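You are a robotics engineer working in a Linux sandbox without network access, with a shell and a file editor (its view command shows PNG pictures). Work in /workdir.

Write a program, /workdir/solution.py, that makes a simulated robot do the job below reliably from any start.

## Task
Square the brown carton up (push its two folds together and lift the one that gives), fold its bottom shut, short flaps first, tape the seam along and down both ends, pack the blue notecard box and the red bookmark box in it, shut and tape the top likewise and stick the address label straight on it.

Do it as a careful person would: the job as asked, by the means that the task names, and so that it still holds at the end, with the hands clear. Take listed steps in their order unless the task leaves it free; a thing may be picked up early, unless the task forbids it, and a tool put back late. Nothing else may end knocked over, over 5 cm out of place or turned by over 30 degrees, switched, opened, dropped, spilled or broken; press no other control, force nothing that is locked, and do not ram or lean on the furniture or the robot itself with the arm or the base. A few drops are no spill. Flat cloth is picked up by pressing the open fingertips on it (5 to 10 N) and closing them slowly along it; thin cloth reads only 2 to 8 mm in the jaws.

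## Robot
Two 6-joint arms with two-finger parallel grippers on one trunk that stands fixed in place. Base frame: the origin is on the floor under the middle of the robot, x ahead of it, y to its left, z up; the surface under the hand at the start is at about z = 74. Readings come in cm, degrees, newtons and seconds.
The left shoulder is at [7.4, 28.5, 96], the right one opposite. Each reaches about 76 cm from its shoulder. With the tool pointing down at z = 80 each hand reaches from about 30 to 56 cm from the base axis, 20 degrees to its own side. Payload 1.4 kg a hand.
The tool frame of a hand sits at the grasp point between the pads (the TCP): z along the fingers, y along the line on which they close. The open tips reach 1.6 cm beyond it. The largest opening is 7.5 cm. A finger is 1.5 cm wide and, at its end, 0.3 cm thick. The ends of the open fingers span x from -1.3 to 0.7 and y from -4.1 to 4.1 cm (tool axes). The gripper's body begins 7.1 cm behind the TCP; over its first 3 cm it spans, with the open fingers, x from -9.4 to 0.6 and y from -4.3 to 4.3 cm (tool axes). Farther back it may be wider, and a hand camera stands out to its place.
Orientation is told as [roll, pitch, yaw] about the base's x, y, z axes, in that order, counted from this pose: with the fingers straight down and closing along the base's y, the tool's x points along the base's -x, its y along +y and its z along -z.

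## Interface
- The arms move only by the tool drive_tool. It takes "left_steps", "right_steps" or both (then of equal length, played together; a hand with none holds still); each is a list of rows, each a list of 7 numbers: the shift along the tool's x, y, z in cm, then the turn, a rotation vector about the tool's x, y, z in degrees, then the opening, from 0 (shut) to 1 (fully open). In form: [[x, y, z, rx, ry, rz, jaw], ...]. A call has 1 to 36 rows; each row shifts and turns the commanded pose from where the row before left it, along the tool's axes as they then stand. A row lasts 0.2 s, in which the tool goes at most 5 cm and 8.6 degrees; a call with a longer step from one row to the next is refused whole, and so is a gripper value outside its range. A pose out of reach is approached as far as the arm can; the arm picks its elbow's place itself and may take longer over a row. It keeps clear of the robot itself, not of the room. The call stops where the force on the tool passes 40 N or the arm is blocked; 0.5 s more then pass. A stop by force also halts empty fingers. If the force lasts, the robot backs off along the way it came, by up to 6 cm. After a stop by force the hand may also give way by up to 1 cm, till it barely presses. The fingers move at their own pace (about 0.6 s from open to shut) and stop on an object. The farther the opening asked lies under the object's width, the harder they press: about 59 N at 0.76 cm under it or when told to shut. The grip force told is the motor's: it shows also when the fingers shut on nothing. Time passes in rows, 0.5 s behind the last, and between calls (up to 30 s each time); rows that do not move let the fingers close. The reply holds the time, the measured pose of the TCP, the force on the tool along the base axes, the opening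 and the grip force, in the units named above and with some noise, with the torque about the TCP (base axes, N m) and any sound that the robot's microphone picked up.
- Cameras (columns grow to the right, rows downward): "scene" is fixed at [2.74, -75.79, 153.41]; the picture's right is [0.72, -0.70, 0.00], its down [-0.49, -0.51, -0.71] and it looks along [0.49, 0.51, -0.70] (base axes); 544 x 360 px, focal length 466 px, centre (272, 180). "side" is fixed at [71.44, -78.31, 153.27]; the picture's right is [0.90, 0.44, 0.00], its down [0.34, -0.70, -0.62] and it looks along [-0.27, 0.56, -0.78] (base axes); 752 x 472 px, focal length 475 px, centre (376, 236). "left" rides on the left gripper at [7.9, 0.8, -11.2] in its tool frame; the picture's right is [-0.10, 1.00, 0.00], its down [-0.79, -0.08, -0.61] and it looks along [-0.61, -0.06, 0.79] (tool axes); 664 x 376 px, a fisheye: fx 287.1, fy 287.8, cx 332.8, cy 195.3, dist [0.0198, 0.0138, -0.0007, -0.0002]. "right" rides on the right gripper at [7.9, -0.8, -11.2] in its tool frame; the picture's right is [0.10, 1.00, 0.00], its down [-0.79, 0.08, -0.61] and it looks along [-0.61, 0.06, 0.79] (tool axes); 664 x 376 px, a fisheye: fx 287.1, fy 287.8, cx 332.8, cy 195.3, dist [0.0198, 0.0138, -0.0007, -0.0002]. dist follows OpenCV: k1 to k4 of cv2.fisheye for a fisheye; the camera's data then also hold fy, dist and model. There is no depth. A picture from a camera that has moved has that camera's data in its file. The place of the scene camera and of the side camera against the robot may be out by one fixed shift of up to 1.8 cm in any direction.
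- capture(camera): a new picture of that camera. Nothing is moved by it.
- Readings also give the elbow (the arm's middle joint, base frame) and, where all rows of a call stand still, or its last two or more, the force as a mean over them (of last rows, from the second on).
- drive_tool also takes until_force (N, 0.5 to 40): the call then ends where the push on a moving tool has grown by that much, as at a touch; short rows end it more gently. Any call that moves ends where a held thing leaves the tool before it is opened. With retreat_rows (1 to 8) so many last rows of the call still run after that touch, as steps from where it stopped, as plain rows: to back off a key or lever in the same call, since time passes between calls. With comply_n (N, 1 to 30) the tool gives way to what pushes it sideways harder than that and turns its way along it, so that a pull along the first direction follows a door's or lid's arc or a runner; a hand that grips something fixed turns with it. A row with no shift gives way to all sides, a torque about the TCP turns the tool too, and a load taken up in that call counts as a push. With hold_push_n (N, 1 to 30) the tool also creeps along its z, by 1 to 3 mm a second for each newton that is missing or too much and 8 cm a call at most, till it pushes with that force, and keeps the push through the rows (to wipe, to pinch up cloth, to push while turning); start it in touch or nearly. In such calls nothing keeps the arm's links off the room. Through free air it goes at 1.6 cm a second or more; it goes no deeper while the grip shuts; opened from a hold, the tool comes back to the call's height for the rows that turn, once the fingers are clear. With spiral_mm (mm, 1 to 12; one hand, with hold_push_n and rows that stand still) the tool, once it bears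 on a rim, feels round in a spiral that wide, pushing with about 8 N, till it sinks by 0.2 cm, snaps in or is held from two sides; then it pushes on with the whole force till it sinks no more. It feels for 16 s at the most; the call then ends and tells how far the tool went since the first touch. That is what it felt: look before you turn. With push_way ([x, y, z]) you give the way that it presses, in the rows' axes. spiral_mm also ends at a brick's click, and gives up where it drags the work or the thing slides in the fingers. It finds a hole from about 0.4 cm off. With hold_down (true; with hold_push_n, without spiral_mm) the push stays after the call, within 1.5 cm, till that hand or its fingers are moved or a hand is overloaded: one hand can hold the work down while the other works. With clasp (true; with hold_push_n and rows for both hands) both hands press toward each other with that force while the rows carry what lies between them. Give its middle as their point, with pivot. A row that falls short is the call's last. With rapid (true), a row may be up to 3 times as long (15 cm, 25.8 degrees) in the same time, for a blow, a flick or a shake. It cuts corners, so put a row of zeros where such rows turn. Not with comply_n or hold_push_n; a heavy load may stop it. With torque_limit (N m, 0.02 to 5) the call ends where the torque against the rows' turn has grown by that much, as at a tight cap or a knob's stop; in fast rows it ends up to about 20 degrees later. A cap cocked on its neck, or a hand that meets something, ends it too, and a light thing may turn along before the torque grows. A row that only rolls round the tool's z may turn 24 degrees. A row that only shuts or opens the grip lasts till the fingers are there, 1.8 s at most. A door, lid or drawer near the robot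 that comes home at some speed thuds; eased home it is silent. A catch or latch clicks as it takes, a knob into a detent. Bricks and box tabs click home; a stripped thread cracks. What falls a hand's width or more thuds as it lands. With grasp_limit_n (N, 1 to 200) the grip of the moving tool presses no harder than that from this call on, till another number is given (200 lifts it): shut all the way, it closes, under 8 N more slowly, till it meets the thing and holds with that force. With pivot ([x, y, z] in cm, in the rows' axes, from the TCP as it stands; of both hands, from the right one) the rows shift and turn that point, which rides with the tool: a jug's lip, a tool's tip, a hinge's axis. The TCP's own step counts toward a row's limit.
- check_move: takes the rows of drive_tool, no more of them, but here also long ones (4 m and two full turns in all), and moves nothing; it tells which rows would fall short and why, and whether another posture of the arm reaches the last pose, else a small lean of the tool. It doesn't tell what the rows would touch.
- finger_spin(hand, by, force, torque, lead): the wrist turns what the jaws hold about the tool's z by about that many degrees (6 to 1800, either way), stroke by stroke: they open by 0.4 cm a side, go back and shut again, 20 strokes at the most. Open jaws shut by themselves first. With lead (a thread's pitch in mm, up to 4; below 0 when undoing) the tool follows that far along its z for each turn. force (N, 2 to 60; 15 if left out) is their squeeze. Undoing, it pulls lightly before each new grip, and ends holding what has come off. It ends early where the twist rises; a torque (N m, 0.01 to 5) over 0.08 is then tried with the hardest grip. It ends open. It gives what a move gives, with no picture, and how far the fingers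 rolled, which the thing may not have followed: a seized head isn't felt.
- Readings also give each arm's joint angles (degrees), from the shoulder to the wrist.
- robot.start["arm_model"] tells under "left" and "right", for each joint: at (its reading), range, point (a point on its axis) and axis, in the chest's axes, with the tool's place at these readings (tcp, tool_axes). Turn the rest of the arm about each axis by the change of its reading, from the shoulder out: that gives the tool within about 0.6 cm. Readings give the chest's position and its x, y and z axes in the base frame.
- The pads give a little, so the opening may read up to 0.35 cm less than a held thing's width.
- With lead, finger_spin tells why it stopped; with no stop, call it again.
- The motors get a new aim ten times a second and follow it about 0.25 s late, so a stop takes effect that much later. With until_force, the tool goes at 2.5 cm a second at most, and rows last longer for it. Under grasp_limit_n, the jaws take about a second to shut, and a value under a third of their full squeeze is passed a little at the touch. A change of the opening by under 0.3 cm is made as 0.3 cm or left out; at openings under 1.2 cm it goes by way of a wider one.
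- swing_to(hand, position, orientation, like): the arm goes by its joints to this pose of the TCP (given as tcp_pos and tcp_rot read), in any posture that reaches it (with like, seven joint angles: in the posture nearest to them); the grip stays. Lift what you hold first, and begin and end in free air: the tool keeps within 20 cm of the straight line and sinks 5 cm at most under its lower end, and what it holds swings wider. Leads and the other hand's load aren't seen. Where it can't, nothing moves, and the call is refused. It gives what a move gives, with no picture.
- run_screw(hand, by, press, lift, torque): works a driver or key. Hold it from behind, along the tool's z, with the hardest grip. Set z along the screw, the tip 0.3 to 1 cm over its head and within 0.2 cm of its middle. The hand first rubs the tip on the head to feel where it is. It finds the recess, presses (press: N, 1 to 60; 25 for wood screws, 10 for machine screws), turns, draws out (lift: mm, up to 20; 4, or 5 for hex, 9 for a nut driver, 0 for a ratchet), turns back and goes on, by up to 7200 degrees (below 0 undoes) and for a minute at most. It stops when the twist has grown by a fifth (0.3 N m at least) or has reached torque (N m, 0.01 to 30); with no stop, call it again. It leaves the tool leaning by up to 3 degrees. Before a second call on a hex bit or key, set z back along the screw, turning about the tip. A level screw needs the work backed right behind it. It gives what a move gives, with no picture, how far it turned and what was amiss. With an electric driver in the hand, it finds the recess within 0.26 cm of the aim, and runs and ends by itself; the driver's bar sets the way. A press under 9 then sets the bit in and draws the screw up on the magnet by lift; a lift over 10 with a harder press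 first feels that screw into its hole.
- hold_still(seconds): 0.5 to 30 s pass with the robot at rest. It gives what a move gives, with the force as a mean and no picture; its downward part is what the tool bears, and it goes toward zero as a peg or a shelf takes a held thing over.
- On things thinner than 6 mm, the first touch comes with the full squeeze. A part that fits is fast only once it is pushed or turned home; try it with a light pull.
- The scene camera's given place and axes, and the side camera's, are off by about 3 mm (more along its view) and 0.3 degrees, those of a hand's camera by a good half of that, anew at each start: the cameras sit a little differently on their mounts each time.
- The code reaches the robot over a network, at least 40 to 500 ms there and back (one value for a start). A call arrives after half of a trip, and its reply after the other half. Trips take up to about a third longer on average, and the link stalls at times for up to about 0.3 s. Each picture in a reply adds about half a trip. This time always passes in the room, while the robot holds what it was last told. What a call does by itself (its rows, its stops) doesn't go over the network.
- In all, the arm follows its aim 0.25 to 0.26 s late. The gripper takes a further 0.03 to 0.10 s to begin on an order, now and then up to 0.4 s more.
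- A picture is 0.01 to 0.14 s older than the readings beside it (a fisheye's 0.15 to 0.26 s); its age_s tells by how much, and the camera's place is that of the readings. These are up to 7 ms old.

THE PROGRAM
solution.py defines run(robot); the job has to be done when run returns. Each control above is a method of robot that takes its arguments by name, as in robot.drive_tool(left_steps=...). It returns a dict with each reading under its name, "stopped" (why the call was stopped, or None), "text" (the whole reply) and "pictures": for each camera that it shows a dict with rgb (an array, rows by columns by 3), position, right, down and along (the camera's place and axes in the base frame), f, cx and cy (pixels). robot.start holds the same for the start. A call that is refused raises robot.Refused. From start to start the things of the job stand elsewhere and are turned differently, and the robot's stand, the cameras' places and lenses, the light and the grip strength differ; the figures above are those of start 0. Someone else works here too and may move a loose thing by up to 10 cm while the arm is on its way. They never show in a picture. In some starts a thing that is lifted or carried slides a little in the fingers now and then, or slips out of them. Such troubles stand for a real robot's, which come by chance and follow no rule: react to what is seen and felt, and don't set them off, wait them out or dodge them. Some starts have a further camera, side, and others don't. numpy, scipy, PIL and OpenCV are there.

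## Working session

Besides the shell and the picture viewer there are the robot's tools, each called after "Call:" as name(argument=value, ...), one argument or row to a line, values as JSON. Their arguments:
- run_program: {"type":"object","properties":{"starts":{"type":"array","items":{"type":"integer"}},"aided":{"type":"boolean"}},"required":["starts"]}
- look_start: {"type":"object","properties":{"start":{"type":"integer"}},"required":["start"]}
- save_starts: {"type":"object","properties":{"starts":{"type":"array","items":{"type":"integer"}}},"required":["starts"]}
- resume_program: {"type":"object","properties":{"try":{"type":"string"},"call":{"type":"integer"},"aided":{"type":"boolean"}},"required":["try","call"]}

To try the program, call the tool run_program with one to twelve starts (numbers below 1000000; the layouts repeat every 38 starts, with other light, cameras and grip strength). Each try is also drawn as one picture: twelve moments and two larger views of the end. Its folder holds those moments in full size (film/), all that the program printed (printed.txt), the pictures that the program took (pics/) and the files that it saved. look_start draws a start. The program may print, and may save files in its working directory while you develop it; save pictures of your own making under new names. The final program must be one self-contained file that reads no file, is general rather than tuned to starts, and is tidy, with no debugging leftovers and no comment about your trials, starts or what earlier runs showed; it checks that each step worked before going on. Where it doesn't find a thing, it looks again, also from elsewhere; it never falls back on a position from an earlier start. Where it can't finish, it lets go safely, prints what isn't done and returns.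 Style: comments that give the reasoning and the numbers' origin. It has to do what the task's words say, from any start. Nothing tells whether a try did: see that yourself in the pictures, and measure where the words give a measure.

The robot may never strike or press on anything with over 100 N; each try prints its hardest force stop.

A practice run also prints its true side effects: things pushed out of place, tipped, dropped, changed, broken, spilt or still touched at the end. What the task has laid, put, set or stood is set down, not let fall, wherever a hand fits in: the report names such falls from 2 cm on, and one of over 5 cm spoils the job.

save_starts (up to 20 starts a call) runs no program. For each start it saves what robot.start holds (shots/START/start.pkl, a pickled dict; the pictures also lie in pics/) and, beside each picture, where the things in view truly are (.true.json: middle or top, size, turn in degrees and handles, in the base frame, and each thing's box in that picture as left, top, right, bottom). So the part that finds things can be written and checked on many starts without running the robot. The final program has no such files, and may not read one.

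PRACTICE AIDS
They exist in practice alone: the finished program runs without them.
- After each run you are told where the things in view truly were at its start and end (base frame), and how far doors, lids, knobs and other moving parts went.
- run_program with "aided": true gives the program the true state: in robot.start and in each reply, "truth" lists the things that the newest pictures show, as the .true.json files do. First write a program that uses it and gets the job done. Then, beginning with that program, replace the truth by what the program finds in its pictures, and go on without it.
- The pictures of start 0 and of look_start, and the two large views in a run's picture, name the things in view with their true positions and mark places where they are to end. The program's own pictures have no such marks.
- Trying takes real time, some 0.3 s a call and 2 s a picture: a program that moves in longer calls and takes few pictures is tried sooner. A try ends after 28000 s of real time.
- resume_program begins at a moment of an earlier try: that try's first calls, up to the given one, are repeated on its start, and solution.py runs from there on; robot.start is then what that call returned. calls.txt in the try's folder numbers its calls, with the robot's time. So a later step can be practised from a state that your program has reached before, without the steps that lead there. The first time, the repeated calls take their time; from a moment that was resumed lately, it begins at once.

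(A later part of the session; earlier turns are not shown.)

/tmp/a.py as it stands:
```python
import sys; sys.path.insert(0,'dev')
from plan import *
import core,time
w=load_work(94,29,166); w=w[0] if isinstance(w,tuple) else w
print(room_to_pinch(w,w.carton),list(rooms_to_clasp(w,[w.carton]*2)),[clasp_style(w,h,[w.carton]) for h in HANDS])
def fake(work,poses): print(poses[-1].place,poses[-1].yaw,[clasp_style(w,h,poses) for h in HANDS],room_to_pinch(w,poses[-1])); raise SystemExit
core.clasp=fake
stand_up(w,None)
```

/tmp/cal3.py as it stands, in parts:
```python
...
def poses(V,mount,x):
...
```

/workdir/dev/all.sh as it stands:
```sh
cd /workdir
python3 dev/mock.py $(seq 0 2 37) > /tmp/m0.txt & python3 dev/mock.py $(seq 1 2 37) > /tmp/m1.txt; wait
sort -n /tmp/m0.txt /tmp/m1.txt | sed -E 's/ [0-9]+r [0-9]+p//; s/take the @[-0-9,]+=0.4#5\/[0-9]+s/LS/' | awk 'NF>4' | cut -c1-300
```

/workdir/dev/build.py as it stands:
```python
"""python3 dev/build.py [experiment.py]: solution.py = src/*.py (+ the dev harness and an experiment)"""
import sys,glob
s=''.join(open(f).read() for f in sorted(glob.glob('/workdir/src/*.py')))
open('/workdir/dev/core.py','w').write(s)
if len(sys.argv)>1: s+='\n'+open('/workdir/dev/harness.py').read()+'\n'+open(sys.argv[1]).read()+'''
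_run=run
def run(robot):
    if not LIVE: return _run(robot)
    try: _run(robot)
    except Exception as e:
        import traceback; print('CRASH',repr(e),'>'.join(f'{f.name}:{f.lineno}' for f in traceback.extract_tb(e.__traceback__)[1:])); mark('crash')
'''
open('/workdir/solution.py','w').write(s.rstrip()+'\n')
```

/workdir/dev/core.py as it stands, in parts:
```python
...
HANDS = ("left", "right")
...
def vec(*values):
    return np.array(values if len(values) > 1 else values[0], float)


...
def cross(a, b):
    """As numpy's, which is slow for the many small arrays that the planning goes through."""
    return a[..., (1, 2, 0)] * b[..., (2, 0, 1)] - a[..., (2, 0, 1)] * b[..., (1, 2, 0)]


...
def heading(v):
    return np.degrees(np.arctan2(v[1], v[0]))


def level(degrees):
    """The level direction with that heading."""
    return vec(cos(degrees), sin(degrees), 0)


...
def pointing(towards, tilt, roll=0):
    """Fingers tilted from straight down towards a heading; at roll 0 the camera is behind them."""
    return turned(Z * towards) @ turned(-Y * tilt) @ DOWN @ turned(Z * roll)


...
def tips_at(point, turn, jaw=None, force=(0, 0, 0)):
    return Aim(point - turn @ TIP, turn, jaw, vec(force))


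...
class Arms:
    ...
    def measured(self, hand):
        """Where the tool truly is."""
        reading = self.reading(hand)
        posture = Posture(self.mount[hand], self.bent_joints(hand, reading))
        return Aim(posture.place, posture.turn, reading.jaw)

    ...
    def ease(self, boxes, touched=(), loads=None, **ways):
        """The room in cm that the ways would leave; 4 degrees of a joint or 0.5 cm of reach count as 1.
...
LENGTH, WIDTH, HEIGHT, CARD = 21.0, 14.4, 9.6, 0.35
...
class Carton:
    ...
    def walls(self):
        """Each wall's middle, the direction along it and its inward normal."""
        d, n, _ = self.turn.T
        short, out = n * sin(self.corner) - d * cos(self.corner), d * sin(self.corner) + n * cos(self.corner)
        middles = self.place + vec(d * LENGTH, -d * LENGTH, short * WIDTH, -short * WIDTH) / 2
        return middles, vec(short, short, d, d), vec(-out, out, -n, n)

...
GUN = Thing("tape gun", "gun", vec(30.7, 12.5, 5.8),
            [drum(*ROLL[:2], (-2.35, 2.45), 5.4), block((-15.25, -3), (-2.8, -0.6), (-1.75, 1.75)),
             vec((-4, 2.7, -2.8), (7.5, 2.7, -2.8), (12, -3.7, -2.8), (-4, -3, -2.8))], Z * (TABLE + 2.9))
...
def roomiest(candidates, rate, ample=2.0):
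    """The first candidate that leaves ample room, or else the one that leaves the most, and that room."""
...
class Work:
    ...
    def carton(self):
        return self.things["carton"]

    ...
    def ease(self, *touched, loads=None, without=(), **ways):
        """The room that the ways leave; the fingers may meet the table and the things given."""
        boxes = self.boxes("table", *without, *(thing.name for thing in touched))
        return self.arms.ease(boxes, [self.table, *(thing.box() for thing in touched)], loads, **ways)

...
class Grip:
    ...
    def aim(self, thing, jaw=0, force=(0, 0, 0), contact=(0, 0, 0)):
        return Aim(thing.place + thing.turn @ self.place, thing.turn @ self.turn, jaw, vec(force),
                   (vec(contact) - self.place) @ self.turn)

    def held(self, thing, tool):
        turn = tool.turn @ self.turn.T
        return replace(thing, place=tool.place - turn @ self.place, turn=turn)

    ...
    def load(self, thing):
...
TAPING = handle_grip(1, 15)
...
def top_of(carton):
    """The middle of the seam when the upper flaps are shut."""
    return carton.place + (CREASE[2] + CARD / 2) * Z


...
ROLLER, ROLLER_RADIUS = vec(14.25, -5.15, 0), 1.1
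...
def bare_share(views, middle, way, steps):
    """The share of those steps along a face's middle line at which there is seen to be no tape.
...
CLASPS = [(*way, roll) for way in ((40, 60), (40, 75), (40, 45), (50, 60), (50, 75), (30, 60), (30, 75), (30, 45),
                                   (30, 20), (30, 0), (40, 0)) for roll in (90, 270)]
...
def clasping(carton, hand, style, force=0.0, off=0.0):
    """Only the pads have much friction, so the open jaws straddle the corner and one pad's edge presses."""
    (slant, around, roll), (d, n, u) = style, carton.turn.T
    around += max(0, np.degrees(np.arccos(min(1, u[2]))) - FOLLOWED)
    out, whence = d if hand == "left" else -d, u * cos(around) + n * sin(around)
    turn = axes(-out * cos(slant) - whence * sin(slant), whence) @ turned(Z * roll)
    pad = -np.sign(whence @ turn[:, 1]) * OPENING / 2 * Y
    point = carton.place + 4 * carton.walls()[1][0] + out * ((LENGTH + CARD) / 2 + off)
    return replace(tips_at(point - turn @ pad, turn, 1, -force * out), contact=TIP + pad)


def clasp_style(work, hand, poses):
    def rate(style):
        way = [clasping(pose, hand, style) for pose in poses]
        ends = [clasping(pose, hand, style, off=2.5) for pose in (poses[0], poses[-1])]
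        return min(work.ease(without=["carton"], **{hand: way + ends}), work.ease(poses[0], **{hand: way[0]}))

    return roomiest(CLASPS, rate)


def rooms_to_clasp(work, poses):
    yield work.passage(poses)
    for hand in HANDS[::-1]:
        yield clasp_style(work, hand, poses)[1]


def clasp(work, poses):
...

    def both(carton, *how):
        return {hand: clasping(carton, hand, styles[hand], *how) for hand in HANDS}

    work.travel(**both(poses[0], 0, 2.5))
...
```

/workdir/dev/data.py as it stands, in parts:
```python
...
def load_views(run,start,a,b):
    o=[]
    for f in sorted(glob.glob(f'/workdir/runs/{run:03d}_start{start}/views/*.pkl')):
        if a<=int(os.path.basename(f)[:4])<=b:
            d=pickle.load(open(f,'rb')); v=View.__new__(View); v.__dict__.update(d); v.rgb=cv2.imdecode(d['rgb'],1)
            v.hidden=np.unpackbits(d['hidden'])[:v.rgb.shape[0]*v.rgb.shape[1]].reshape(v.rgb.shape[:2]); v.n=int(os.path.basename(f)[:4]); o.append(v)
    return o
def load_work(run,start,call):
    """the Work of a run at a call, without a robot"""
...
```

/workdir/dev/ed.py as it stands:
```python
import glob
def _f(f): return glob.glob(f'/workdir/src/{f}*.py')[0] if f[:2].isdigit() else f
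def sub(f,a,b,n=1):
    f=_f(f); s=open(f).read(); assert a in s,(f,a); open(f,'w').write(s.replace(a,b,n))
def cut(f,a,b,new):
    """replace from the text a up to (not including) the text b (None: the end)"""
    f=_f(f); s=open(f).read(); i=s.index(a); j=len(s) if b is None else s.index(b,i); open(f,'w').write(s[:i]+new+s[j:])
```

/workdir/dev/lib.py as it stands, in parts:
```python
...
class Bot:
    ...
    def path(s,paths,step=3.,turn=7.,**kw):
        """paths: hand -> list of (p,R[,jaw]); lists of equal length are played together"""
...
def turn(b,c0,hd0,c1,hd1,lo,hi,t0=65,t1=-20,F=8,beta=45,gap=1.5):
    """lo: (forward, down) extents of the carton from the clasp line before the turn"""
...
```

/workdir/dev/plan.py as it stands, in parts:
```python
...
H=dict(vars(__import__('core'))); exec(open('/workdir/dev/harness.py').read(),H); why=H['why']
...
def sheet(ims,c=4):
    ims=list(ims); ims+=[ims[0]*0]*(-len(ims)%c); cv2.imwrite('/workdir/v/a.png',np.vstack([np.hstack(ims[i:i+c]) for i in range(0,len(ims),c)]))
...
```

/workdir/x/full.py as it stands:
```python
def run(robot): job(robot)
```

Call:
resume_program(
  try="094_start29",
  call=166,
  aided=true,
)

```text
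start 29: the program ran to its end; ended at 390 s after 31 calls; force stops 0; side effects: none; picture: runs/095_start29/film.png
truly, at the start (base frame, cm): brown carton middle [34.0, -19.5, 74.2], turned -90.0 degrees; blue notecard box middle [28.1, 1.2, 75.6], turned -135.0 degrees; brown carton inside top [29.8, -19.6, 81.6], turned -90.0 degrees; red bookmark box middle [32.0, 21.6, 75.3], turned -118.0 degrees; address label middle [51.2, -4.7, 81.5], turned -60.0 degrees; brown carton back wall middle [34.1, -34.0, 75.1], turned to 178.0 degrees (shut 90.0, open 0.0); brown carton back bottom flap middle [25.6, -34.1, 75.1], turned to 0.0 degrees (shut 90.0, open 0.0); brown carton right wall middle [34.1, -37.3, 74.4], turned to 2.0 degrees (shut 90.0, open 0.0); brown carton back top flap middle [42.6, -33.9, 75.1], turned to 0.0 degrees (shut 90.0, open 0.0); brown carton left wall middle [34.0, -16.3, 74.8], turned to 2.0 degrees (shut 90.0, open 0.0); brown carton right bottom flap middle [26.0, -37.3, 74.4], turned to -0.0 degrees (shut 90.0, open 0.0); brown carton right top flap middle [42.2, -37.2, 74.4], turned to -0.0 degrees (shut 90.0, open 0.0); brown carton front bottom flap middle [25.5, -19.6, 74.2], turned to 0.0 degrees (shut 90.0, open 0.0); brown carton front top flap middle [42.5, -19.5, 74.2], turned to 0.0 degrees (shut 90.0, open 0.0); brown carton left bottom flap middle [25.9, -16.3, 74.8], turned to 0.0 degrees (shut 90.0, open 0.0); brown carton left top flap middle [42.1, -16.2, 74.8], turned to 0.0 degrees (shut 90.0, open 0.0)
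truly, at the end (base frame, cm): brown carton middle [34.0, -22.7, 86.1], turned -51.0 degrees; blue notecard box middle [42.5, 24.5, 75.6], turned -136.0 degrees; brown carton inside top [39.8, -18.0, 90.4], turned -51.0 degrees; red bookmark box middle [32.0, 21.6, 75.3], turned -118.0 degrees; address label middle [51.2, -4.7, 81.5], turned -60.0 degrees; brown carton left bottom flap middle [34.4, -12.0, 94.3], turned to 0.0 degrees (shut 90.0, open 0.0); brown carton front bottom flap middle [34.1, -22.7, 94.7], turned to 0.0 degrees (shut 90.0, open 0.0); brown carton back bottom flap middle [48.5, -17.6, 94.6], turned to -8.1 degrees (shut 90.0, open 0.0); brown carton left wall middle [34.4, -12.0, 86.1], turned to 69.2 degrees (shut 90.0, open 0.0); brown carton right bottom flap middle [47.8, -28.6, 94.3], turned to -0.0 degrees (shut 90.0, open 0.0); brown carton back wall middle [48.1, -17.9, 86.1], turned to 110.8 degrees (shut 90.0, open 0.0); brown carton right wall middle [47.8, -28.6, 86.1], turned to 69.2 degrees (shut 90.0, open 0.0); brown carton left top flap middle [34.4, -12.2, 78.0], turned to 2.6 degrees (shut 90.0, open 0.0); brown carton front top flap middle [34.1, -22.7, 77.6], turned to 1.1 degrees (shut 90.0, open 0.0); brown carton back top flap middle [48.1, -17.9, 77.6], turned to -0.5 degrees (shut 90.0, open 0.0); label feeder middle [54.2, -2.9, 77.7], turned -60.0 degrees
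truly, parts that move: brown carton back wall turns from 90 (shut) to 0 (open) degrees: 178 at the start, 78.5 to 178 on the way, 110.8 at the end; brown carton back bottom flap turns from 90 (shut) to 0 (open) degrees: 0 at the start, -29.5 to 0 on the way, -8.1 at the end; brown carton right wall turns from 90 (shut) to 0 (open) degrees: 2 at the start, 2 to 101.5 on the way, 69.2 at the end; brown carton back top flap turns from 90 (shut) to 0 (open) degrees: 0 at the start, -1.1 to 0 on the way, -0.5 at the end; brown carton left wall turns from 90 (shut) to 0 (open) degrees: 2 at the start, 2 to 101.5 on the way, 69.2 at the end; brown carton right bottom flap turns from 90 (shut) to 0 (open) degrees: -0 at the start, -0 to -0 on the way, -0 at the end; brown carton right top flap turns from 90 (shut) to 0 (open) degrees: -0 at the start, -0 to -0 on the way, -0 at the end; brown carton front bottom flap turns from 90 (shut) to 0 (open) degrees: 0 at the start, 0 to 0 on the way, 0 at the end
```

```bash
cd /workdir && ./lg 95 | cut -c1-230
```

```text
--- 095_start29
#169 clasp c[30.4 -13.8 81.3] hd82 th0 sh75 T:4,-0,0,-1 L e[0.2 -0.5 0.4] F[-1.1 -6.8 0.3] w7.5 R e[0.1 -0.4 -0.1] F[1.1 9.7 -1.2] w7.5
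#170 clasp c[33.9 -15.3 80.4] hd81 dz0.01 th0 sh56 T:4,-0,0,-1 L e[-1.9 -3.1 2.5] F[-0.2 0.8 -0.4] w7.5 R e[0.2 2.2 1.5] F[0.2 -0.4 1.3] w7.5
#171 clasp c[34.0 -14.7 80.6] hd81 dz0.01 th0 sh59 T:4,-0,0,-1 L e[-0.7 -2.0 2.7] F[1.4 3.7 -3.0] w7.5 R e[0 0.1 0.1] F[-0.1 -0.1 -0.4] w7.5
 #180 seen [33.9 -14.6 80.7] hd84 c66 [0 0 0 0] m0.90 | [34.1 -14.5 80.8] hd81 sh62 T:4,-0,0,-1
#183 stand_up c[34.1 -14.5 80.8] hd81 th0 sh62 T:4,-0,0,-1 L e[0.1 -0.4 0] F[-3.1 5.8 2.8] w3.8
#184 grip c[33.4 -14.7 80.5] hd80 dz-0.02 th1 sh48 B:0,-0,0,-30 T:2,-0,1,-1 L e[-0.2 -1.6 1.9] F[-3.3 8.0 1.0] w0.3
#185 stand_up c[40.7 -19.1 87.4] hd129 dz-0.02 th84 sh70 B:0,-0,0,-13 T:3,-0,1,-1 L e[0.2 -0.3 0.4] F[-0.4 0.6 1.0] w0.3
#186 stand_up c[40.7 -19.7 86.7] hd129 dz-0.04 th91 sh69 B:0,-0,0,-7 T:3,-0,1,-1 L e[0.5 -0.7 1.5] F[-0.2 0.2 -0.1] w0.3
#187 grip c[40.9 -19.9 86.1] hd129 sh69 B:0,-0,0,-8 T:3,-0,1,-0 L e[0.3 -0.4 0.4] F[-0.8 1.2 0.3] w3.8
#188 stand_up c[40.9 -19.9 86.1] hd129 sh69 B:0,-0,0,-8 T:3,-0,1,-0 L e[0 -0.6 0.2] F[-0.7 1.8 0.8] w3.8
 #197 seen [41.0 -20 86.2] hd129 c111 [0 0 0 0] m0.98 | [40.9 -19.9 86.1] hd129 sh69 B:0,-0,0,-8 T:3,-0,1,-0
 =4@197
```

```bash
cd /workdir && cat > /tmp/e.py <<'E'
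from ed import *
sub('75','''    point = carton.place + 4 * carton.walls()[1][0] + out''','''    point = carton.place + 4 * n + out''')
cut('75','def clasp_style','def rooms_to_clasp','''def at_foot(tube, hand, style, force=0.0, off=0.0):
    """Shut fingertips against the foot of a short wall, and clear of it if it overhangs."""
    (slant, roll), side = style, 1 if hand == "left" else -1
    out, tilt = side * level(tube.yaw), 38 + max(0, side * (tube.corner - 90))
    point = tube.walls()[0][3] + out * (LENGTH / 2 + off) + 0.6 * Z
    return tips_at(point, pointing(heading(-out) + slant, tilt, roll), 0, -force * out)


def clasp_style(work, hand, poses):
    """The best way for that hand to press on the carton, as a function like the two above, and the room left."""
    def rate(style):
        way = [style(pose) for pose in poses]
        ends = [style(pose, off=2.5) for pose in (poses[0], poses[-1])]
        return min(work.ease(without=["carton"], **{hand: way + ends}), work.ease(poses[0], **{hand: way[0]}))

    # Unless an end is shut, a squeeze anywhere but at the foot would shear the lying tube.
    firm = max(*poses[0].upper, *poses[0].lower) > 80
    pressing, styles = (clasping, CLASPS) if firm else (at_foot, [(0, 90), (0, -90), (-25, 90), (25, -90)])
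    return roomiest((partial(pressing, hand=hand, style=style) for style in styles), rate)


''')
sub('75','''    def both(carton, *how):
        return {hand: clasping(carton, hand, styles[hand], *how) for hand in HANDS}
''','''    def both(carton, force=0.0, off=0.0):
        return {hand: styles[hand](carton, force=force, off=off) for hand in HANDS}
''')
E
PYTHONPATH=dev python3 /tmp/e.py; python3 dev/build.py x/e.py; python3 /tmp/a.py | cut -c1-600
```

```text
-1.1038639929135274 [np.float64(2.73029930142685), np.float64(2.10380270334509), np.float64(4.0022560281396)] [(functools.partial(<function at_foot at 0x7f9d2063a700>, hand='left', style=(0, -90)), np.float64(4.0022560281396)), (functools.partial(<function at_foot at 0x7f9d2063a700>, hand='right', style=(0, 90)), np.float64(2.10380270334509))]
[ 33.33 -19.    81.21] 73.0 [(functools.partial(<function at_foot at 0x7f9d2063a700>, hand='left', style=(25, -90)), np.float64(1.3324771090806973)), (functools.partial(<function at_foot at 0x7f9d2063a700>, hand='right', style=(0, 90)), np.float64(1.0423195323819625))] 0.9336378426992789
```

Call:
resume_program(
  try="094_start29",
  call=166,
  aided=true,
)

```text
start 29: the program ran to its end; ended at 392 s after 29 calls; force stops 0; side effects: none; picture: runs/096_start29/film.png
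truly, at the start (base frame, cm): brown carton middle [34.0, -19.5, 74.2], turned -90.0 degrees; blue notecard box middle [28.1, 1.2, 75.6], turned -135.0 degrees; brown carton inside top [29.8, -19.6, 81.6], turned -90.0 degrees; red bookmark box middle [32.0, 21.6, 75.3], turned -118.0 degrees; address label middle [51.2, -4.7, 81.5], turned -60.0 degrees; brown carton back wall middle [34.1, -34.0, 75.1], turned to 178.0 degrees (shut 90.0, open 0.0); brown carton back bottom flap middle [25.6, -34.1, 75.1], turned to 0.0 degrees (shut 90.0, open 0.0); brown carton right wall middle [34.1, -37.3, 74.4], turned to 2.0 degrees (shut 90.0, open 0.0); brown carton back top flap middle [42.6, -33.9, 75.1], turned to 0.0 degrees (shut 90.0, open 0.0); brown carton left wall middle [34.0, -16.3, 74.8], turned to 2.0 degrees (shut 90.0, open 0.0); brown carton right bottom flap middle [26.0, -37.3, 74.4], turned to -0.0 degrees (shut 90.0, open 0.0); brown carton right top flap middle [42.2, -37.2, 74.4], turned to -0.0 degrees (shut 90.0, open 0.0); brown carton front bottom flap middle [25.5, -19.6, 74.2], turned to 0.0 degrees (shut 90.0, open 0.0); brown carton front top flap middle [42.5, -19.5, 74.2], turned to 0.0 degrees (shut 90.0, open 0.0); brown carton left bottom flap middle [25.9, -16.3, 74.8], turned to 0.0 degrees (shut 90.0, open 0.0); brown carton left top flap middle [42.1, -16.2, 74.8], turned to 0.0 degrees (shut 90.0, open 0.0)
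truly, at the end (base frame, cm): brown carton middle [25.4, -22.1, 86.1], turned -60.0 degrees; blue notecard box middle [42.5, 24.5, 75.6], turned -136.0 degrees; brown carton inside top [31.8, -18.4, 90.4], turned -60.0 degrees; red bookmark box middle [32.0, 21.6, 75.3], turned -118.0 degrees; address label middle [51.2, -4.6, 81.5], turned -60.0 degrees; brown carton left bottom flap middle [27.5, -11.5, 94.3], turned to 0.0 degrees (shut 90.0, open 0.0); brown carton front bottom flap middle [25.4, -22.1, 94.7], turned to 0.2 degrees (shut 90.0, open 0.0); brown carton back bottom flap middle [40.5, -19.2, 94.6], turned to -8.3 degrees (shut 90.0, open 0.0); brown carton left wall middle [27.5, -11.5, 86.1], turned to 70.2 degrees (shut 90.0, open 0.0); brown carton right bottom flap middle [37.9, -30.1, 94.3], turned to -0.0 degrees (shut 90.0, open 0.0); brown carton back wall middle [40.0, -19.4, 86.1], turned to 109.8 degrees (shut 90.0, open 0.0); brown carton right wall middle [37.9, -30.1, 86.1], turned to 70.2 degrees (shut 90.0, open 0.0); brown carton left top flap middle [27.5, -11.7, 78.0], turned to 3.8 degrees (shut 90.0, open 0.0); brown carton front top flap middle [25.4, -22.1, 77.6], turned to 0.8 degrees (shut 90.0, open 0.0); brown carton back top flap middle [40.0, -19.4, 77.6], turned to -0.7 degrees (shut 90.0, open 0.0); brown carton right top flap middle [37.9, -30.1, 78.0], turned to -0.0 degrees (shut 90.0, open 0.0)
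truly, parts that move: brown carton back wall turns from 90 (shut) to 0 (open) degrees: 178 at the start, 102 to 178 on the way, 109.8 at the end; brown carton back bottom flap turns from 90 (shut) to 0 (open) degrees: 0 at the start, -28.6 to 0 on the way, -8.3 at the end; brown carton right wall turns from 90 (shut) to 0 (open) degrees: 2 at the start, 2 to 78 on the way, 70.2 at the end; brown carton back top flap turns from 90 (shut) to 0 (open) degrees: 0 at the start, -1.1 to 0 on the way, -0.7 at the end; brown carton left wall turns from 90 (shut) to 0 (open) degrees: 2 at the start, 2 to 78 on the way, 70.2 at the end; brown carton right bottom flap turns from 90 (shut) to 0 (open) degrees: -0 at the start, -0 to -0 on the way, -0 at the end; brown carton right top flap turns from 90 (shut) to 0 (open) degrees: -0 at the start, -0 to -0 on the way, -0 at the end; brown carton front bottom flap turns from 90 (shut) to 0 (open) degrees: 0 at the start, 0 to 0.2 on the way, 0.2 at the end
```

```bash
cd /workdir && ./lg 96 | cut -c1-230
```

```text
--- 096_start29
#169 clasp c[30.6 -13.8 81.5] hd83 th0 sh77 T:4,-0,0,-1 L e[0.4 0.3 -0.2] F[-1.6 -8.6 0.5] w0 R e[0.3 -0.6 -0.2] F[1.1 10.8 -1.4] w0.0
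#170 clasp c[33.4 -19.2 81.6] hd73 dz0.03 th0 sh76 T:4,-0,0,-1 L e[0.5 0.2 -0.2] F[-2.8 -7.9 0.8] w0 R e[0.1 -0.4 -0.4] F[2.2 8.3 0.6] w0.0
#171 clasp c[33.1 -19.3 81.4] hd74 th0 sh76 T:4,-0,0,-1 L e[0.1 -0.4 -0.3] F[-0.2 2.6 2.5] w0 R e[0 0.1 0] F[-0.2 -0.4 0.4] w0.0
 #178 seen [33.1 -19.3 81.2] hd75 c76 [0 0 0 0] m0.92 | [33.1 -19.3 81.4] hd74 sh76 T:4,-0,0,-1
#181 stand_up c[33.1 -19.3 81.4] hd74 th0 sh76 T:4,-0,0,-1 L e[0 -0.5 0.1] F[-2.6 6.5 2.8] w3.8
#182 grip c[33.2 -19.1 81.5] hd73 dz-0.04 th1 sh60 B:0,-0,0,-29 T:4,-0,0,-1 L e[0.4 -1.6 2.7] F[-3.6 8.7 0.4] w0.3
#183 stand_up c[32.5 -19.8 87.8] hd120 dz-0.01 th85 sh71 B:0,-0,0,-13 T:4,-0,0,-1 L e[0.2 -0.6 0.5] F[-0.6 1.6 1.5] w0.3
#184 stand_up c[32.3 -20.2 86.7] hd120 dz-0.03 th89 sh70 B:0,-0,0,-8 T:4,-0,1,-1 L e[0.5 -0.7 1.3] F[-0.3 0.5 0.2] w0.3
#185 grip c[32.5 -20.4 86.1] hd119 sh70 B:0,-0,0,-8 T:4,-0,1,-1 L e[0.3 -0.5 0.5] F[-0.8 1.5 0.5] w3.8
#186 stand_up c[32.5 -20.4 86.1] hd119 sh70 B:0,-0,0,-8 T:4,-0,1,-1 L e[0.1 -0.6 0.2] F[-0.8 2.2 0.9] w3.8
 #195 seen [32.7 -20.4 86.2] hd119 c109 [0 0 0 0] m0.98 | [32.5 -20.4 86.1] hd119 sh70 B:0,-0,0,-8 T:4,-0,1,-1
 =4@195
```

```bash
cd /workdir && python3 dev/build.py x/full.py && python3 dev/mock.py 29 8 2>&1 | tail -20 | cut -c1-400; cat dev/mock.py | head -70
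```

```text
29 ok 372c 3621r 138p 50s raise the@36,-21,80=1.3#4/1s close the@36,-22,118=1.7#10/13s take the @30,-14,115=0.4#5/9s
8 ok 352c 3254r 129p 20s
"""dry run of solution.py without physics: python3 dev/mock.py LAYOUT... [-v]   (a resumed experiment ignores LAYOUT)"""
import sys,runpy,pickle,os,io,contextlib,traceback,time; sys.path.insert(0,'/workdir/dev')
import numpy as np, lib
from scipy.spatial.transform import Rotation as Ro
class Refused(Exception): pass
class Mock:
    Refused=Refused
    def __init__(s,n):
        s.start=pickle.load(open(f'/workdir/shots/{n}/start.pkl','rb')); s.r=dict(s.start); s.n=s.rows=s.pics=0
        s.cmd={h:(np.array(s.r[h+'_tcp_pos']),lib.rpy2R(s.r[h+'_tcp_rot'])) for h in('left','right')}
    def resume(s,r,command):
        s.start={**s.start,**r}; s.r=dict(s.start); s.cmd={h:(a.place,a.turn) for h,a in command.items()}
    def rep(s):
        s.n+=1; s.r=dict(s.r); s.r['t']+=1
        for h,(p,R) in s.cmd.items(): s.r[h+'_tcp_pos']=list(p); s.r[h+'_tcp_rot']=list(lib.R2rpy(R))
        s.r['stopped']=None; s.r['heard']='rip'; return s.r
    def swing_to(s,**k): return s.rep()
    def drive_tool(s,left_steps=None,right_steps=None,**kw):
        s.rows+=len(left_steps or right_steps)
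        assert not(left_steps and right_steps) or len(left_steps)==len(right_steps)
        for h,rows in(('left',left_steps),('right',right_steps)):
            if rows is None: continue
            assert 1<=len(rows)<=36
            p,R=s.cmd[h]
            for r in rows:
                r=np.array(r); assert np.linalg.norm(r[:3])<=5 and np.linalg.norm(r[3:6])<=8.6 and 0<=r[6]<=1,r
                p=p+R@r[:3]; R=R@Ro.from_rotvec(r[3:6],degrees=True).as_matrix()
            s.r[h+'_grip_width']=7.5*r[6]; s.cmd[h]=(p,R)
        return s.rep()
    def hold_still(s,seconds): return s.rep()
os.makedirs('/tmp/mock',exist_ok=True); os.chdir('/tmp/mock')
args=[a for a in sys.argv[1:] if a!='-v']
for n in(range(38) if args==['all'] else map(int,args or ['0'])):
    G={'__name__':'sol'}; sys.modules['sol']=type(sys)('sol'); exec(compile(open('/workdir/solution.py').read(),'/workdir/solution.py','exec'),G); g=type('g',(),G); m=Mock(n); W=G['Work']
    def survey(w):
        L=pickle.load(open('/workdir/dev/layouts.pkl','rb'))[n]; laid=G['laid']
        lo,hi=np.array((L['edge'],-78,64.)),np.array((95.7,max(L['gun'][1]+94,L['blue'][1]+8,L['red'][1]+8),74)); w.table=G['Box']((lo+hi)/2,np.eye(3),(hi-lo)/2)
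        w.note(G['leaflet_at'](laid(G['LEAFLET_FOOT'],*L['leaf'])))
        for t,k in((G['GUN'],'gun'),(G['GOODS'][0],'blue'),(G['GOODS'][1],'red'),(G['LABEL'],'label')): w.note(laid(t,*L[k]))
        w.note(G['feeder_under'](w.things['label'])); w.note(G['lying_carton'](L['carton'][:2],L['carton'][2],G['FLAT'])); w.rest('left','right')
    def picture(s,*c): m.pics+=len(c); return []
    G["STEPS"]=(("survey",survey),)+G["STEPS"][1:]; W.picture=picture; W.fit=lambda s,t,*a,**k:t; W.match=lambda *a:1; G["best_fit"]=lambda s,shape,spread:shape(0*spread); G["bare_share"]=lambda *a:0; G["lies_inside"]=lambda w,g:True; G["survey"]=survey; check=G['check']; choose=G['choose']; notes=[]
    G['check']=lambda ok,why: check(ok,why) if 'no room' in why else None
    def spy(what,c,rate,*a,**k):
        t=time.time(); r=choose(what,c,rate,*a,**k); e=G['least'](rate(r))
        if e<min(1.,k.get('ample',9)) or time.time()-t>8: notes.append(f'{what[:9]}={e:.1f}/{time.time()-t:.0f}s')
        return r
    bp=G['best_place']
    def spy2(thing,spots,rate,*a,**k):
        t=time.time(); r,e=bp(thing,spots,rate,*a,**k); f=sys._getframe(1); who=f.f_locals.get('what',f.f_code.co_name)[:9]
        if e<1.5 or time.time()-t>8 or '-v' in sys.argv:
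            rs=[]
            for x in rate(r):
                rs.append(x)
                if x<=-1: break
            notes.append(f'{who}@{r.place[0]:.0f},{r.place[1]:.0f},{r.yaw:.0f}={e:.1f}#{np.argmin(rs)}/{time.time()-t:.0f}s')
        return r,e
    G['best_place']=spy2
    G['choose']=spy; G['MOCK']=True; t=time.time(); out=io.StringIO(); res='ok'
    with contextlib.redirect_stdout(sys.stdout if '-v' in sys.argv else out):
        try: G['run'](m)
        except Exception as e: res=f'{type(e).__name__} {e} @'+'>'.join(f'{f.name}:{f.lineno}' for f in traceback.extract_tb(e.__traceback__)[1:] if 'solution' in f.filename)
    pickle.dump(G['state'](G['W']),open(f'/tmp/mock/last{n}.pkl','wb')) if 'W' in G else None
    say=[l for l in out.getvalue().splitlines() if l.startswith(('Not done','Trying','Looking','>'))]
    print(n,res,f'{m.n}c {m.rows}r {m.pics}p {time.time()-t:.0f}s',*notes,*say)
```

```bash
cd /workdir && (bash dev/all.sh > /tmp/all16.txt 2>&1 &) ; ./lg 94:32 | cut -c1-240 | head -50
```

```text
--- 094_start32
offset [-0.4 -0.1 0]
 =0@56 =1@74 =2@92
 #126 STOP stopped in row 14 (left hand): the force on the tool passed its limit at 40 N (the readings are from after the stop); the commanded pose is now the measured one
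 #178 seen [39.2 -19.3 81.3] hd74 c84 [0 0 0 0] m0.98 | [39.0 -19.3 81.6] hd75 sh83 B:5,0,1,-1 T:7,0,0,-1
 =3@178
 #195 seen [44.0 -18.5 86.2] hd127 c100 [0 0 0 0] m0.98 | [43.8 -18.4 86.1] hd127 sh80 B:5,0,1,-3 T:7,0,1,-0
 =4@195
 #238 seen [43.4 -18.6 86.2] hd127 c93 [85 98 -2 -2] m0.98 | [43.4 -18.5 86.1] hd127 sh87 B:80,79,-1,-0 T:7,0,0,1
 =5@238
 #268 seen [42.1 -18.3 86.2] hd124 c92 [86 87 47 46] m0.96 | [42.1 -18.2 86.1] hd123 sh89 B:87,87,47,46 T:7,0,1,1
 =6@268
 #338 seen [41.9 -18.2 86.2] hd124 c91 [90 90 90 90] m0.99 | [41.9 -18.2 86.1] hd125 sh90 T:7,0,2,0
 #417 seen [42.3 -18.7 86.2] hd125 c91 [90 90 90 90] m0.99 | [42.3 -18.6 86.1] hd125 sh90 T:7,0,1,2
 #496 seen [42.6 -19.2 86.2] hd125 c91 [90 90 90 90] m0.99 | [42.5 -19.1 86.1] hd125 sh90 T:6,0,1,0
Trying again: the tape does not stick
 #520 seen [42.6 -19.2 86.2] hd125 c90 [90 90 90 90] m0.99 | [42.5 -19.1 86.1] hd125 sh90 T:6,0,1,0
 #600 seen [43.1 -19.8 86.2] hd125 c91 [90 90 90 90] m0.99 | [43.0 -19.7 86.1] hd125 sh90 T:6,0,1,0
 #679 seen [43.4 -20.3 86.2] hd126 c91 [90 90 90 90] m0.99 | [43.5 -20.2 86.1] hd126 sh90 T:6,0,0,1
 #757 seen [42.9 -19.4 86.2] hd127 c91 [90 90 90 90] m0.99 | [43.0 -19.3 86.1] hd126 sh90 T:6,0,0,0
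 =7@766
 #779 seen [42.4 -21.2 86.2] hd105 c90 [90 90 90 90] m0.99 | [42.5 -21.0 86.1] hd104 sh90 T:6,0,0,0
Trying again: the left hand finds no free way to [ 32 -12 87]
 #802 seen [45.2 -20.8 81.2] hd104 c91 [90 90 90 90] m0.94 | [44.9 -20.8 81.6] hd105 sh90 T:6,0,0,1
 =8@802
 #819 seen [37.2 -4.1 79.0] hd91 c89 [0 0 0 0] m0.99 | [37.0 -4.1 79.0] hd91 sh90 T:6,0,-3,1
 =9@819 =10@840 =11@860
 #903 seen [45.2 -17.7 79.0] hd130 c90 [78 74 -1 -2] m0.92 | [45.2 -17.8 79.0] hd130 sh90 T:79,74,0,1
 =12@903
 #933 seen [44.7 -17.7 79.0] hd131 c90 [87 86 44 45] m0.96 | [44.8 -17.8 79.0] hd130 sh90 T:87,87,47,47
 =13@933
 #1003 seen [44.8 -17.8 79.0] hd130 c90 [90 90 90 90] m1.00 | [44.8 -17.8 79.0] hd130 sh90 T:90,90,90,90
 =14@1013 =15@1051 =16@1069
 #1078 seen [44.6 -17.6 79.0] hd130 c89 [90 90 90 90] m0.99 | [44.7 -17.7 79.0] hd130 sh90 T:90,90,90,90
 =17@1084
> label [0.9 3.7 5.0] turn0.9 tilt0 z[84.0, 84.0]
```

```bash
cd /workdir && cat > /tmp/a.py <<'E'
import sys; sys.path.insert(0,'dev')
from plan import *
ims=[]
for a in (338,417,496,520,600,679,757):
    w=load_work(94,32,a+1); w=w[0] if isinstance(w,tuple) else w
    V=load_views(94,32,a+1,a+10)
    carton, top, d = w.carton, top_of(w.carton), level(w.carton.yaw)
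    ends = [(top + out * (LENGTH + CARD) / 2, out) for out in (d, -d)]
    print(a,[(v.n) for v in V],np.round([bare_share(V, top, (d, Z), np.arange(-10, 10, 0.25)),*(bare_share(V, edge, (-Z, out), np.arange(1.2, 4, 0.2)) for edge, out in ends)],2))
    if a in(338,757):
        for v in V[:2]: ims.append(cv2.cvtColor(v.rgb,cv2.COLOR_RGB2BGR))
sheet(ims,2)
E
python3 /tmp/a.py; grep HEARD runs/094_start32/log.txt | head -30 | cut -c1-100 | tr '\n' ';'
```

```text
338 [341, 344, 346, 347] [0.9 1.  0. ]
417 [420, 423, 425, 426] [0.81 1.   0.  ]
496 [499, 502, 504, 505] [0.81 1.   0.  ]
520 [523, 526, 528, 529] [0.81 1.   0.  ]
600 [603, 606, 608, 609] [0.81 1.   0.  ]
679 [682, 685, 687, 688] [0.28 0.   0.  ]
757 [760, 763, 765, 766] [0. 0. 0.]
   #293 HEARD rip;   #295 HEARD rip;   #296 HEARD rip;   #300 HEARD snap;   #305 HEARD rip;   #315 HEARD snap;   #372 HEARD rip;   #374 HEARD rip;   #375 HEARD rip;   #379 HEARD snap;   #384 HEARD rip;   #394 HEARD snap;   #451 HEARD rip;   #453 HEARD rip;   #454 HEARD rip;   #458 HEARD snap;   #471 HEARD rip;   #473 HEARD snap;   #554 HEARD rip;   #556 HEARD rip;   #557 HEARD rip;   #561 HEARD snap;   #634 HEARD rip;   #636 HEARD rip;   #638 HEARD rip;   #641 HEARD rip;   #645 HEARD snap, rip, rip;   #646 HEARD rip, rip;   #654 HEARD rip, snap;   #713 HEARD rip;
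```

View /workdir/v/a.png

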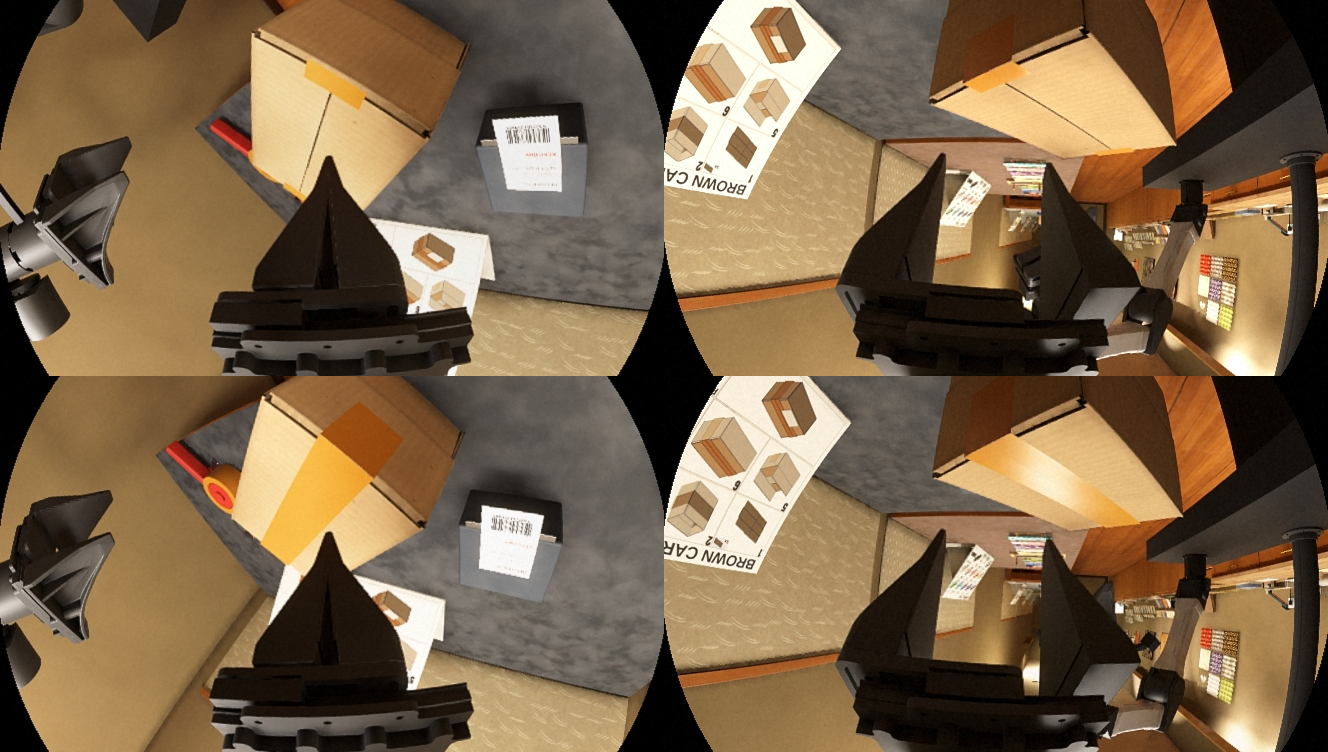

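```bash
cd /workdir && cat > /tmp/a.py <<'E'
import sys; sys.path.insert(0,'dev')
from plan import *
def show(run,start,a,b):
  SS=H['states'](run,start)
  for c in range(a,b):
    n,r,T,off,stt=SS[c]; w=load_work(run,start,c); w=w[0] if isinstance(w,tuple) else w
    t=T['red tape gun']; k=TAPING.held(GUN,w.arms.measured('right')); ka=TAPING.held(GUN,w.arms.aim['right']); d=level(w.carton.yaw); F=np.c_[d,np.cross(Z,d),Z]
    g=lambda n:vec(T['brown carton '+n]['centre'])+off
    cc=(g('left wall')+g('right wall'))/2
    lean=lambda k:np.degrees(np.arctan2(-k.turn[:,0]@d,-k.turn[2,0]))
    print(c,'roller',(k.place+k.turn@ROLLER-cc-4.97*Z)@F,f'lean {lean(k):.0f}','aim',(ka.place+ka.turn@ROLLER-cc-4.97*Z)@F,f'{lean(ka):.0f}','c-bel',(cc-w.carton.place)@F,r.get('heard') or '',r['right_grip_width'])
show(94,32,292,303); print(); show(94,32,712,722); print(); show(94,32,957,968)
E
python3 /tmp/a.py
```

```text
292 roller [-11.79   0.45  -2.35] lean -38 aim [-13.28   0.29  -2.93] -35 c-bel [ 0.13  0.3  -0.1 ]  2.19
293 roller [-11.73   0.48  -2.4 ] lean -39 aim [-13.53   0.28  -3.13] -35 c-bel [0.38 0.31 0.1 ] rip 2.19
294 roller [-11.85   0.45  -2.93] lean -35 aim [-11.54   0.37  -3.03] -35 c-bel [-1.61  0.23 -0.  ]  2.19
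295 roller [-11.6    0.22  -0.61] lean -31 aim [-11.56   0.26  -0.27] -30 c-bel [-1.41  0.34  0.15] rip 2.19
296 roller [-7.93  1.    1.45] lean -31 aim [-11.11   0.49   0.78] -25 c-bel [-1.68  0.11 -0.1 ] rip 2.19
297 roller [-10.15   0.5    4.08] lean -16 aim [-10.72   0.49   3.72] -15 c-bel [-1.68  0.11 -0.1 ]  2.19
298 roller [-7.95  0.4   3.72] lean -6 aim [-8.13  0.49  3.8 ] -5 c-bel [-1.68  0.11 -0.1 ]  2.19
299 roller [-6.8   2.6   1.11] lean -3 aim [-7.88  0.46  3.61] -0 c-bel [-1.72  0.14 -0.1 ]  2.19
300 roller [0.25 2.93 1.08] lean 6 aim [-1.9   0.49  3.57] 10 c-bel [-1.68  0.11 -0.1 ] snap 2.19
301 roller [0.32 2.91 1.09] lean 6 aim [-1.86  0.46  3.57] 10 c-bel [-1.72  0.14 -0.1 ]  2.19
302 roller [0.34 2.91 1.09] lean 6 aim [-1.86  0.46  3.57] 10 c-bel [-1.72  0.14 -0.1 ]  2.19

712 roller [-11.83   0.38  -5.22] lean -34 aim [-11.07   0.13  -4.89] -35 c-bel [-0.71 -0.13 -0.1 ]  2.19
713 roller [-11.76   0.53  -4.73] lean -37 aim [-12.83   0.18  -4.89] -35 c-bel [ 1.05 -0.18 -0.1 ] rip 2.19
714 roller [-11.8    0.31  -4.94] lean -35 aim [-11.76   0.18  -4.89] -35 c-bel [-0.02 -0.18 -0.1 ]  2.19
715 roller [-11.81   0.45  -2.49] lean -30 aim [-11.76   0.18  -2.09] -30 c-bel [-0.02 -0.18 -0.1 ] rip 2.19
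716 roller [-11.81   0.23  -1.58] lean -25 aim [-11.81   0.18  -1.39] -25 c-bel [ 0.04 -0.18 -0.1 ]  2.19
717 roller [-11.43   0.22   1.81] lean -16 aim [-11.81   0.18   1.41] -15 c-bel [ 0.04 -0.18 -0.1 ]  2.19
718 roller [-9.47  0.33  1.42] lean -6 aim [-9.64  0.18  1.41] -5 c-bel [ 0.04 -0.18 -0.1 ]  2.19
719 roller [-9.21  0.83  0.92] lean -1 aim [-9.64  0.18  1.2 ] -0 c-bel [ 0.04 -0.18 -0.1 ] rip 2.19
720 roller [-3.34  0.62  0.93] lean 9 aim [-4.04  0.18  1.2 ] 10 c-bel [ 0.04 -0.18 -0.1 ] rip, rip 2.19
721 roller [-3.32  0.63  0.94] lean 9 aim [-4.04  0.18  1.2 ] 10 c-bel [ 0.04 -0.18 -0.1 ] rip 2.19

957 roller [-11.85   0.2   -5.22] lean -35 aim [-11.67   0.19  -5.05] -35 c-bel [-0.08 -0.04  0.03]  2.19
958 roller [-11.8    0.3   -5.15] lean -35 aim [-11.67   0.19  -5.05] -35 c-bel [-0.08 -0.04  0.03] rip 2.19
959 roller [-11.74   0.24  -5.17] lean -35 aim [-11.8    0.19  -5.05] -35 c-bel [ 0.04 -0.04  0.03]  2.19
960 roller [-11.78   0.21  -2.5 ] lean -31 aim [-11.8    0.19  -2.25] -30 c-bel [ 0.04 -0.04  0.03] rip 2.19
961 roller [-11.78   0.36  -1.83] lean -25 aim [-11.79   0.19  -1.56] -25 c-bel [ 0.03 -0.04  0.03]  2.19
962 roller [-11.37  -0.03   1.74] lean -16 aim [-11.79   0.19   1.24] -15 c-bel [ 0.03 -0.04  0.03]  2.19
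963 roller [-9.32  0.2   1.27] lean -6 aim [-9.63  0.19  1.24] -5 c-bel [ 0.03 -0.04  0.03]  2.19
964 roller [-9.13  0.52  0.82] lean -1 aim [-9.63  0.19  1.04] -0 c-bel [ 0.03 -0.04  0.03] rip 2.19
965 roller [-3.18  0.38  0.78] lean 9 aim [-4.04  0.19  1.04] 10 c-bel [ 0.03 -0.04  0.03] rip, rip 2.19
966 roller [-3.12  0.36  0.8 ] lean 9 aim [-4.04  0.19  1.04] 10 c-bel [ 0.03 -0.04  0.03]  2.19
967 roller [-3.1   0.36  0.81] lean 9 aim [-4.04  0.19  1.04] 10 c-bel [ 0.03 -0.04  0.03]  2.19
```

```bash
cd /workdir && cat /tmp/all16.txt; cat > /tmp/a.py <<'E'
import sys; sys.path.insert(0,'dev')
from plan import *
SS=H['states'](94,32)
for c in (286,288,289,290,291,292,367,368,369,370,371,710,711,712):
    n,r,T,off,stt=SS[c]; w=load_work(94,32,c); w=w[0] if isinstance(w,tuple) else w
    t=T['red tape gun']; tool=w.arms.measured('right'); k=TAPING.held(GUN,tool)
    ld=w.arms.load['right']
    print(c,'true-held (gun frame)',(vec(t['centre'])+off-k.place)@k.turn,'load',ld.centre,'nominal',TAPING.load(GUN).centre,{a:b for a,b in t.items() if a in('yaw','tilt')},round(k.yaw),round(np.degrees(np.arccos(k.turn[2,2]))))
print([ (v.n) for v in load_views(94,32,283,293)])
E
python3 /tmp/a.py; sed -n 284,294p runs/094_start32/calls.txt
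```

```text
286 true-held (gun frame) [-0.2   0.   -0.27] load [ 8.99 -1.7   2.2 ] nominal [ 8.99 -1.7   2.2 ] {'yaw': 124.0, 'tilt': 90} 124 90
288 true-held (gun frame) [-0.18  0.01 -0.29] load [ 8.99 -1.7   2.2 ] nominal [ 8.99 -1.7   2.2 ] {'yaw': 124.0, 'tilt': 90} 124 90
289 true-held (gun frame) [-0.18  0.01 -0.29] load [ 8.99 -1.7   2.2 ] nominal [ 8.99 -1.7   2.2 ] {'yaw': 124.0, 'tilt': 90} 124 90
290 true-held (gun frame) [-0.18  0.01 -0.29] load [ 8.99 -1.7   2.2 ] nominal [ 8.99 -1.7   2.2 ] {'yaw': 124.0, 'tilt': 90} 124 90
291 true-held (gun frame) [-0.18  0.01 -0.29] load [ 8.99 -1.7   2.2 ] nominal [ 8.99 -1.7   2.2 ] {'yaw': 124.0, 'tilt': 90} 124 90
292 true-held (gun frame) [-0.21  0.13 -0.2 ] load [11.21 -1.7   3.14] nominal [ 8.99 -1.7   2.2 ] {'yaw': 128.0, 'tilt': 88} 128 88
367 true-held (gun frame) [-0.07 -0.   -0.25] load [ 8.99 -1.7   2.2 ] nominal [ 8.99 -1.7   2.2 ] {'yaw': 123.0, 'tilt': 90} 124 90
368 true-held (gun frame) [-0.07 -0.   -0.25] load [ 8.99 -1.7   2.2 ] nominal [ 8.99 -1.7   2.2 ] {'yaw': 123.0, 'tilt': 90} 124 90
369 true-held (gun frame) [-0.07 -0.   -0.25] load [ 8.99 -1.7   2.2 ] nominal [ 8.99 -1.7   2.2 ] {'yaw': 123.0, 'tilt': 90} 124 90
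370 true-held (gun frame) [-0.07 -0.   -0.25] load [ 8.99 -1.7   2.2 ] nominal [ 8.99 -1.7   2.2 ] {'yaw': 123.0, 'tilt': 90} 124 90
371 true-held (gun frame) [-0.14  0.1  -0.13] load [10.99 -1.7   3.19] nominal [ 8.99 -1.7   2.2 ] {'yaw': 127.0, 'tilt': 88} 128 88
710 true-held (gun frame) [-0.14 -0.04  0.06] load [ 8.99 -1.7   2.2 ] nominal [ 8.99 -1.7   2.2 ] {'yaw': 125.0, 'tilt': 91} 126 90
711 true-held (gun frame) [-0.14 -0.04  0.06] load [ 8.99 -1.7   2.2 ] nominal [ 8.99 -1.7   2.2 ] {'yaw': 125.0, 'tilt': 91} 126 90
712 true-held (gun frame) [-0.24  0.07  0.06] load [ 8.99 -1.7   2.2 ] nominal [ 8.99 -1.7   2.2 ] {'yaw': 123.0, 'tilt': 92} 125 91
[288, 289, 290, 291]
284 554.3 s drive_tool
285 562.2 s drive_tool
286 563.6 s drive_tool
287 564.7 s hold_still
288 564.8 s capture
289 565.0 s capture
290 565.3 s capture
291 565.5 s capture
292 567.4 s drive_tool
293 568.8 s drive_tool
294 569.9 s drive_tool
```

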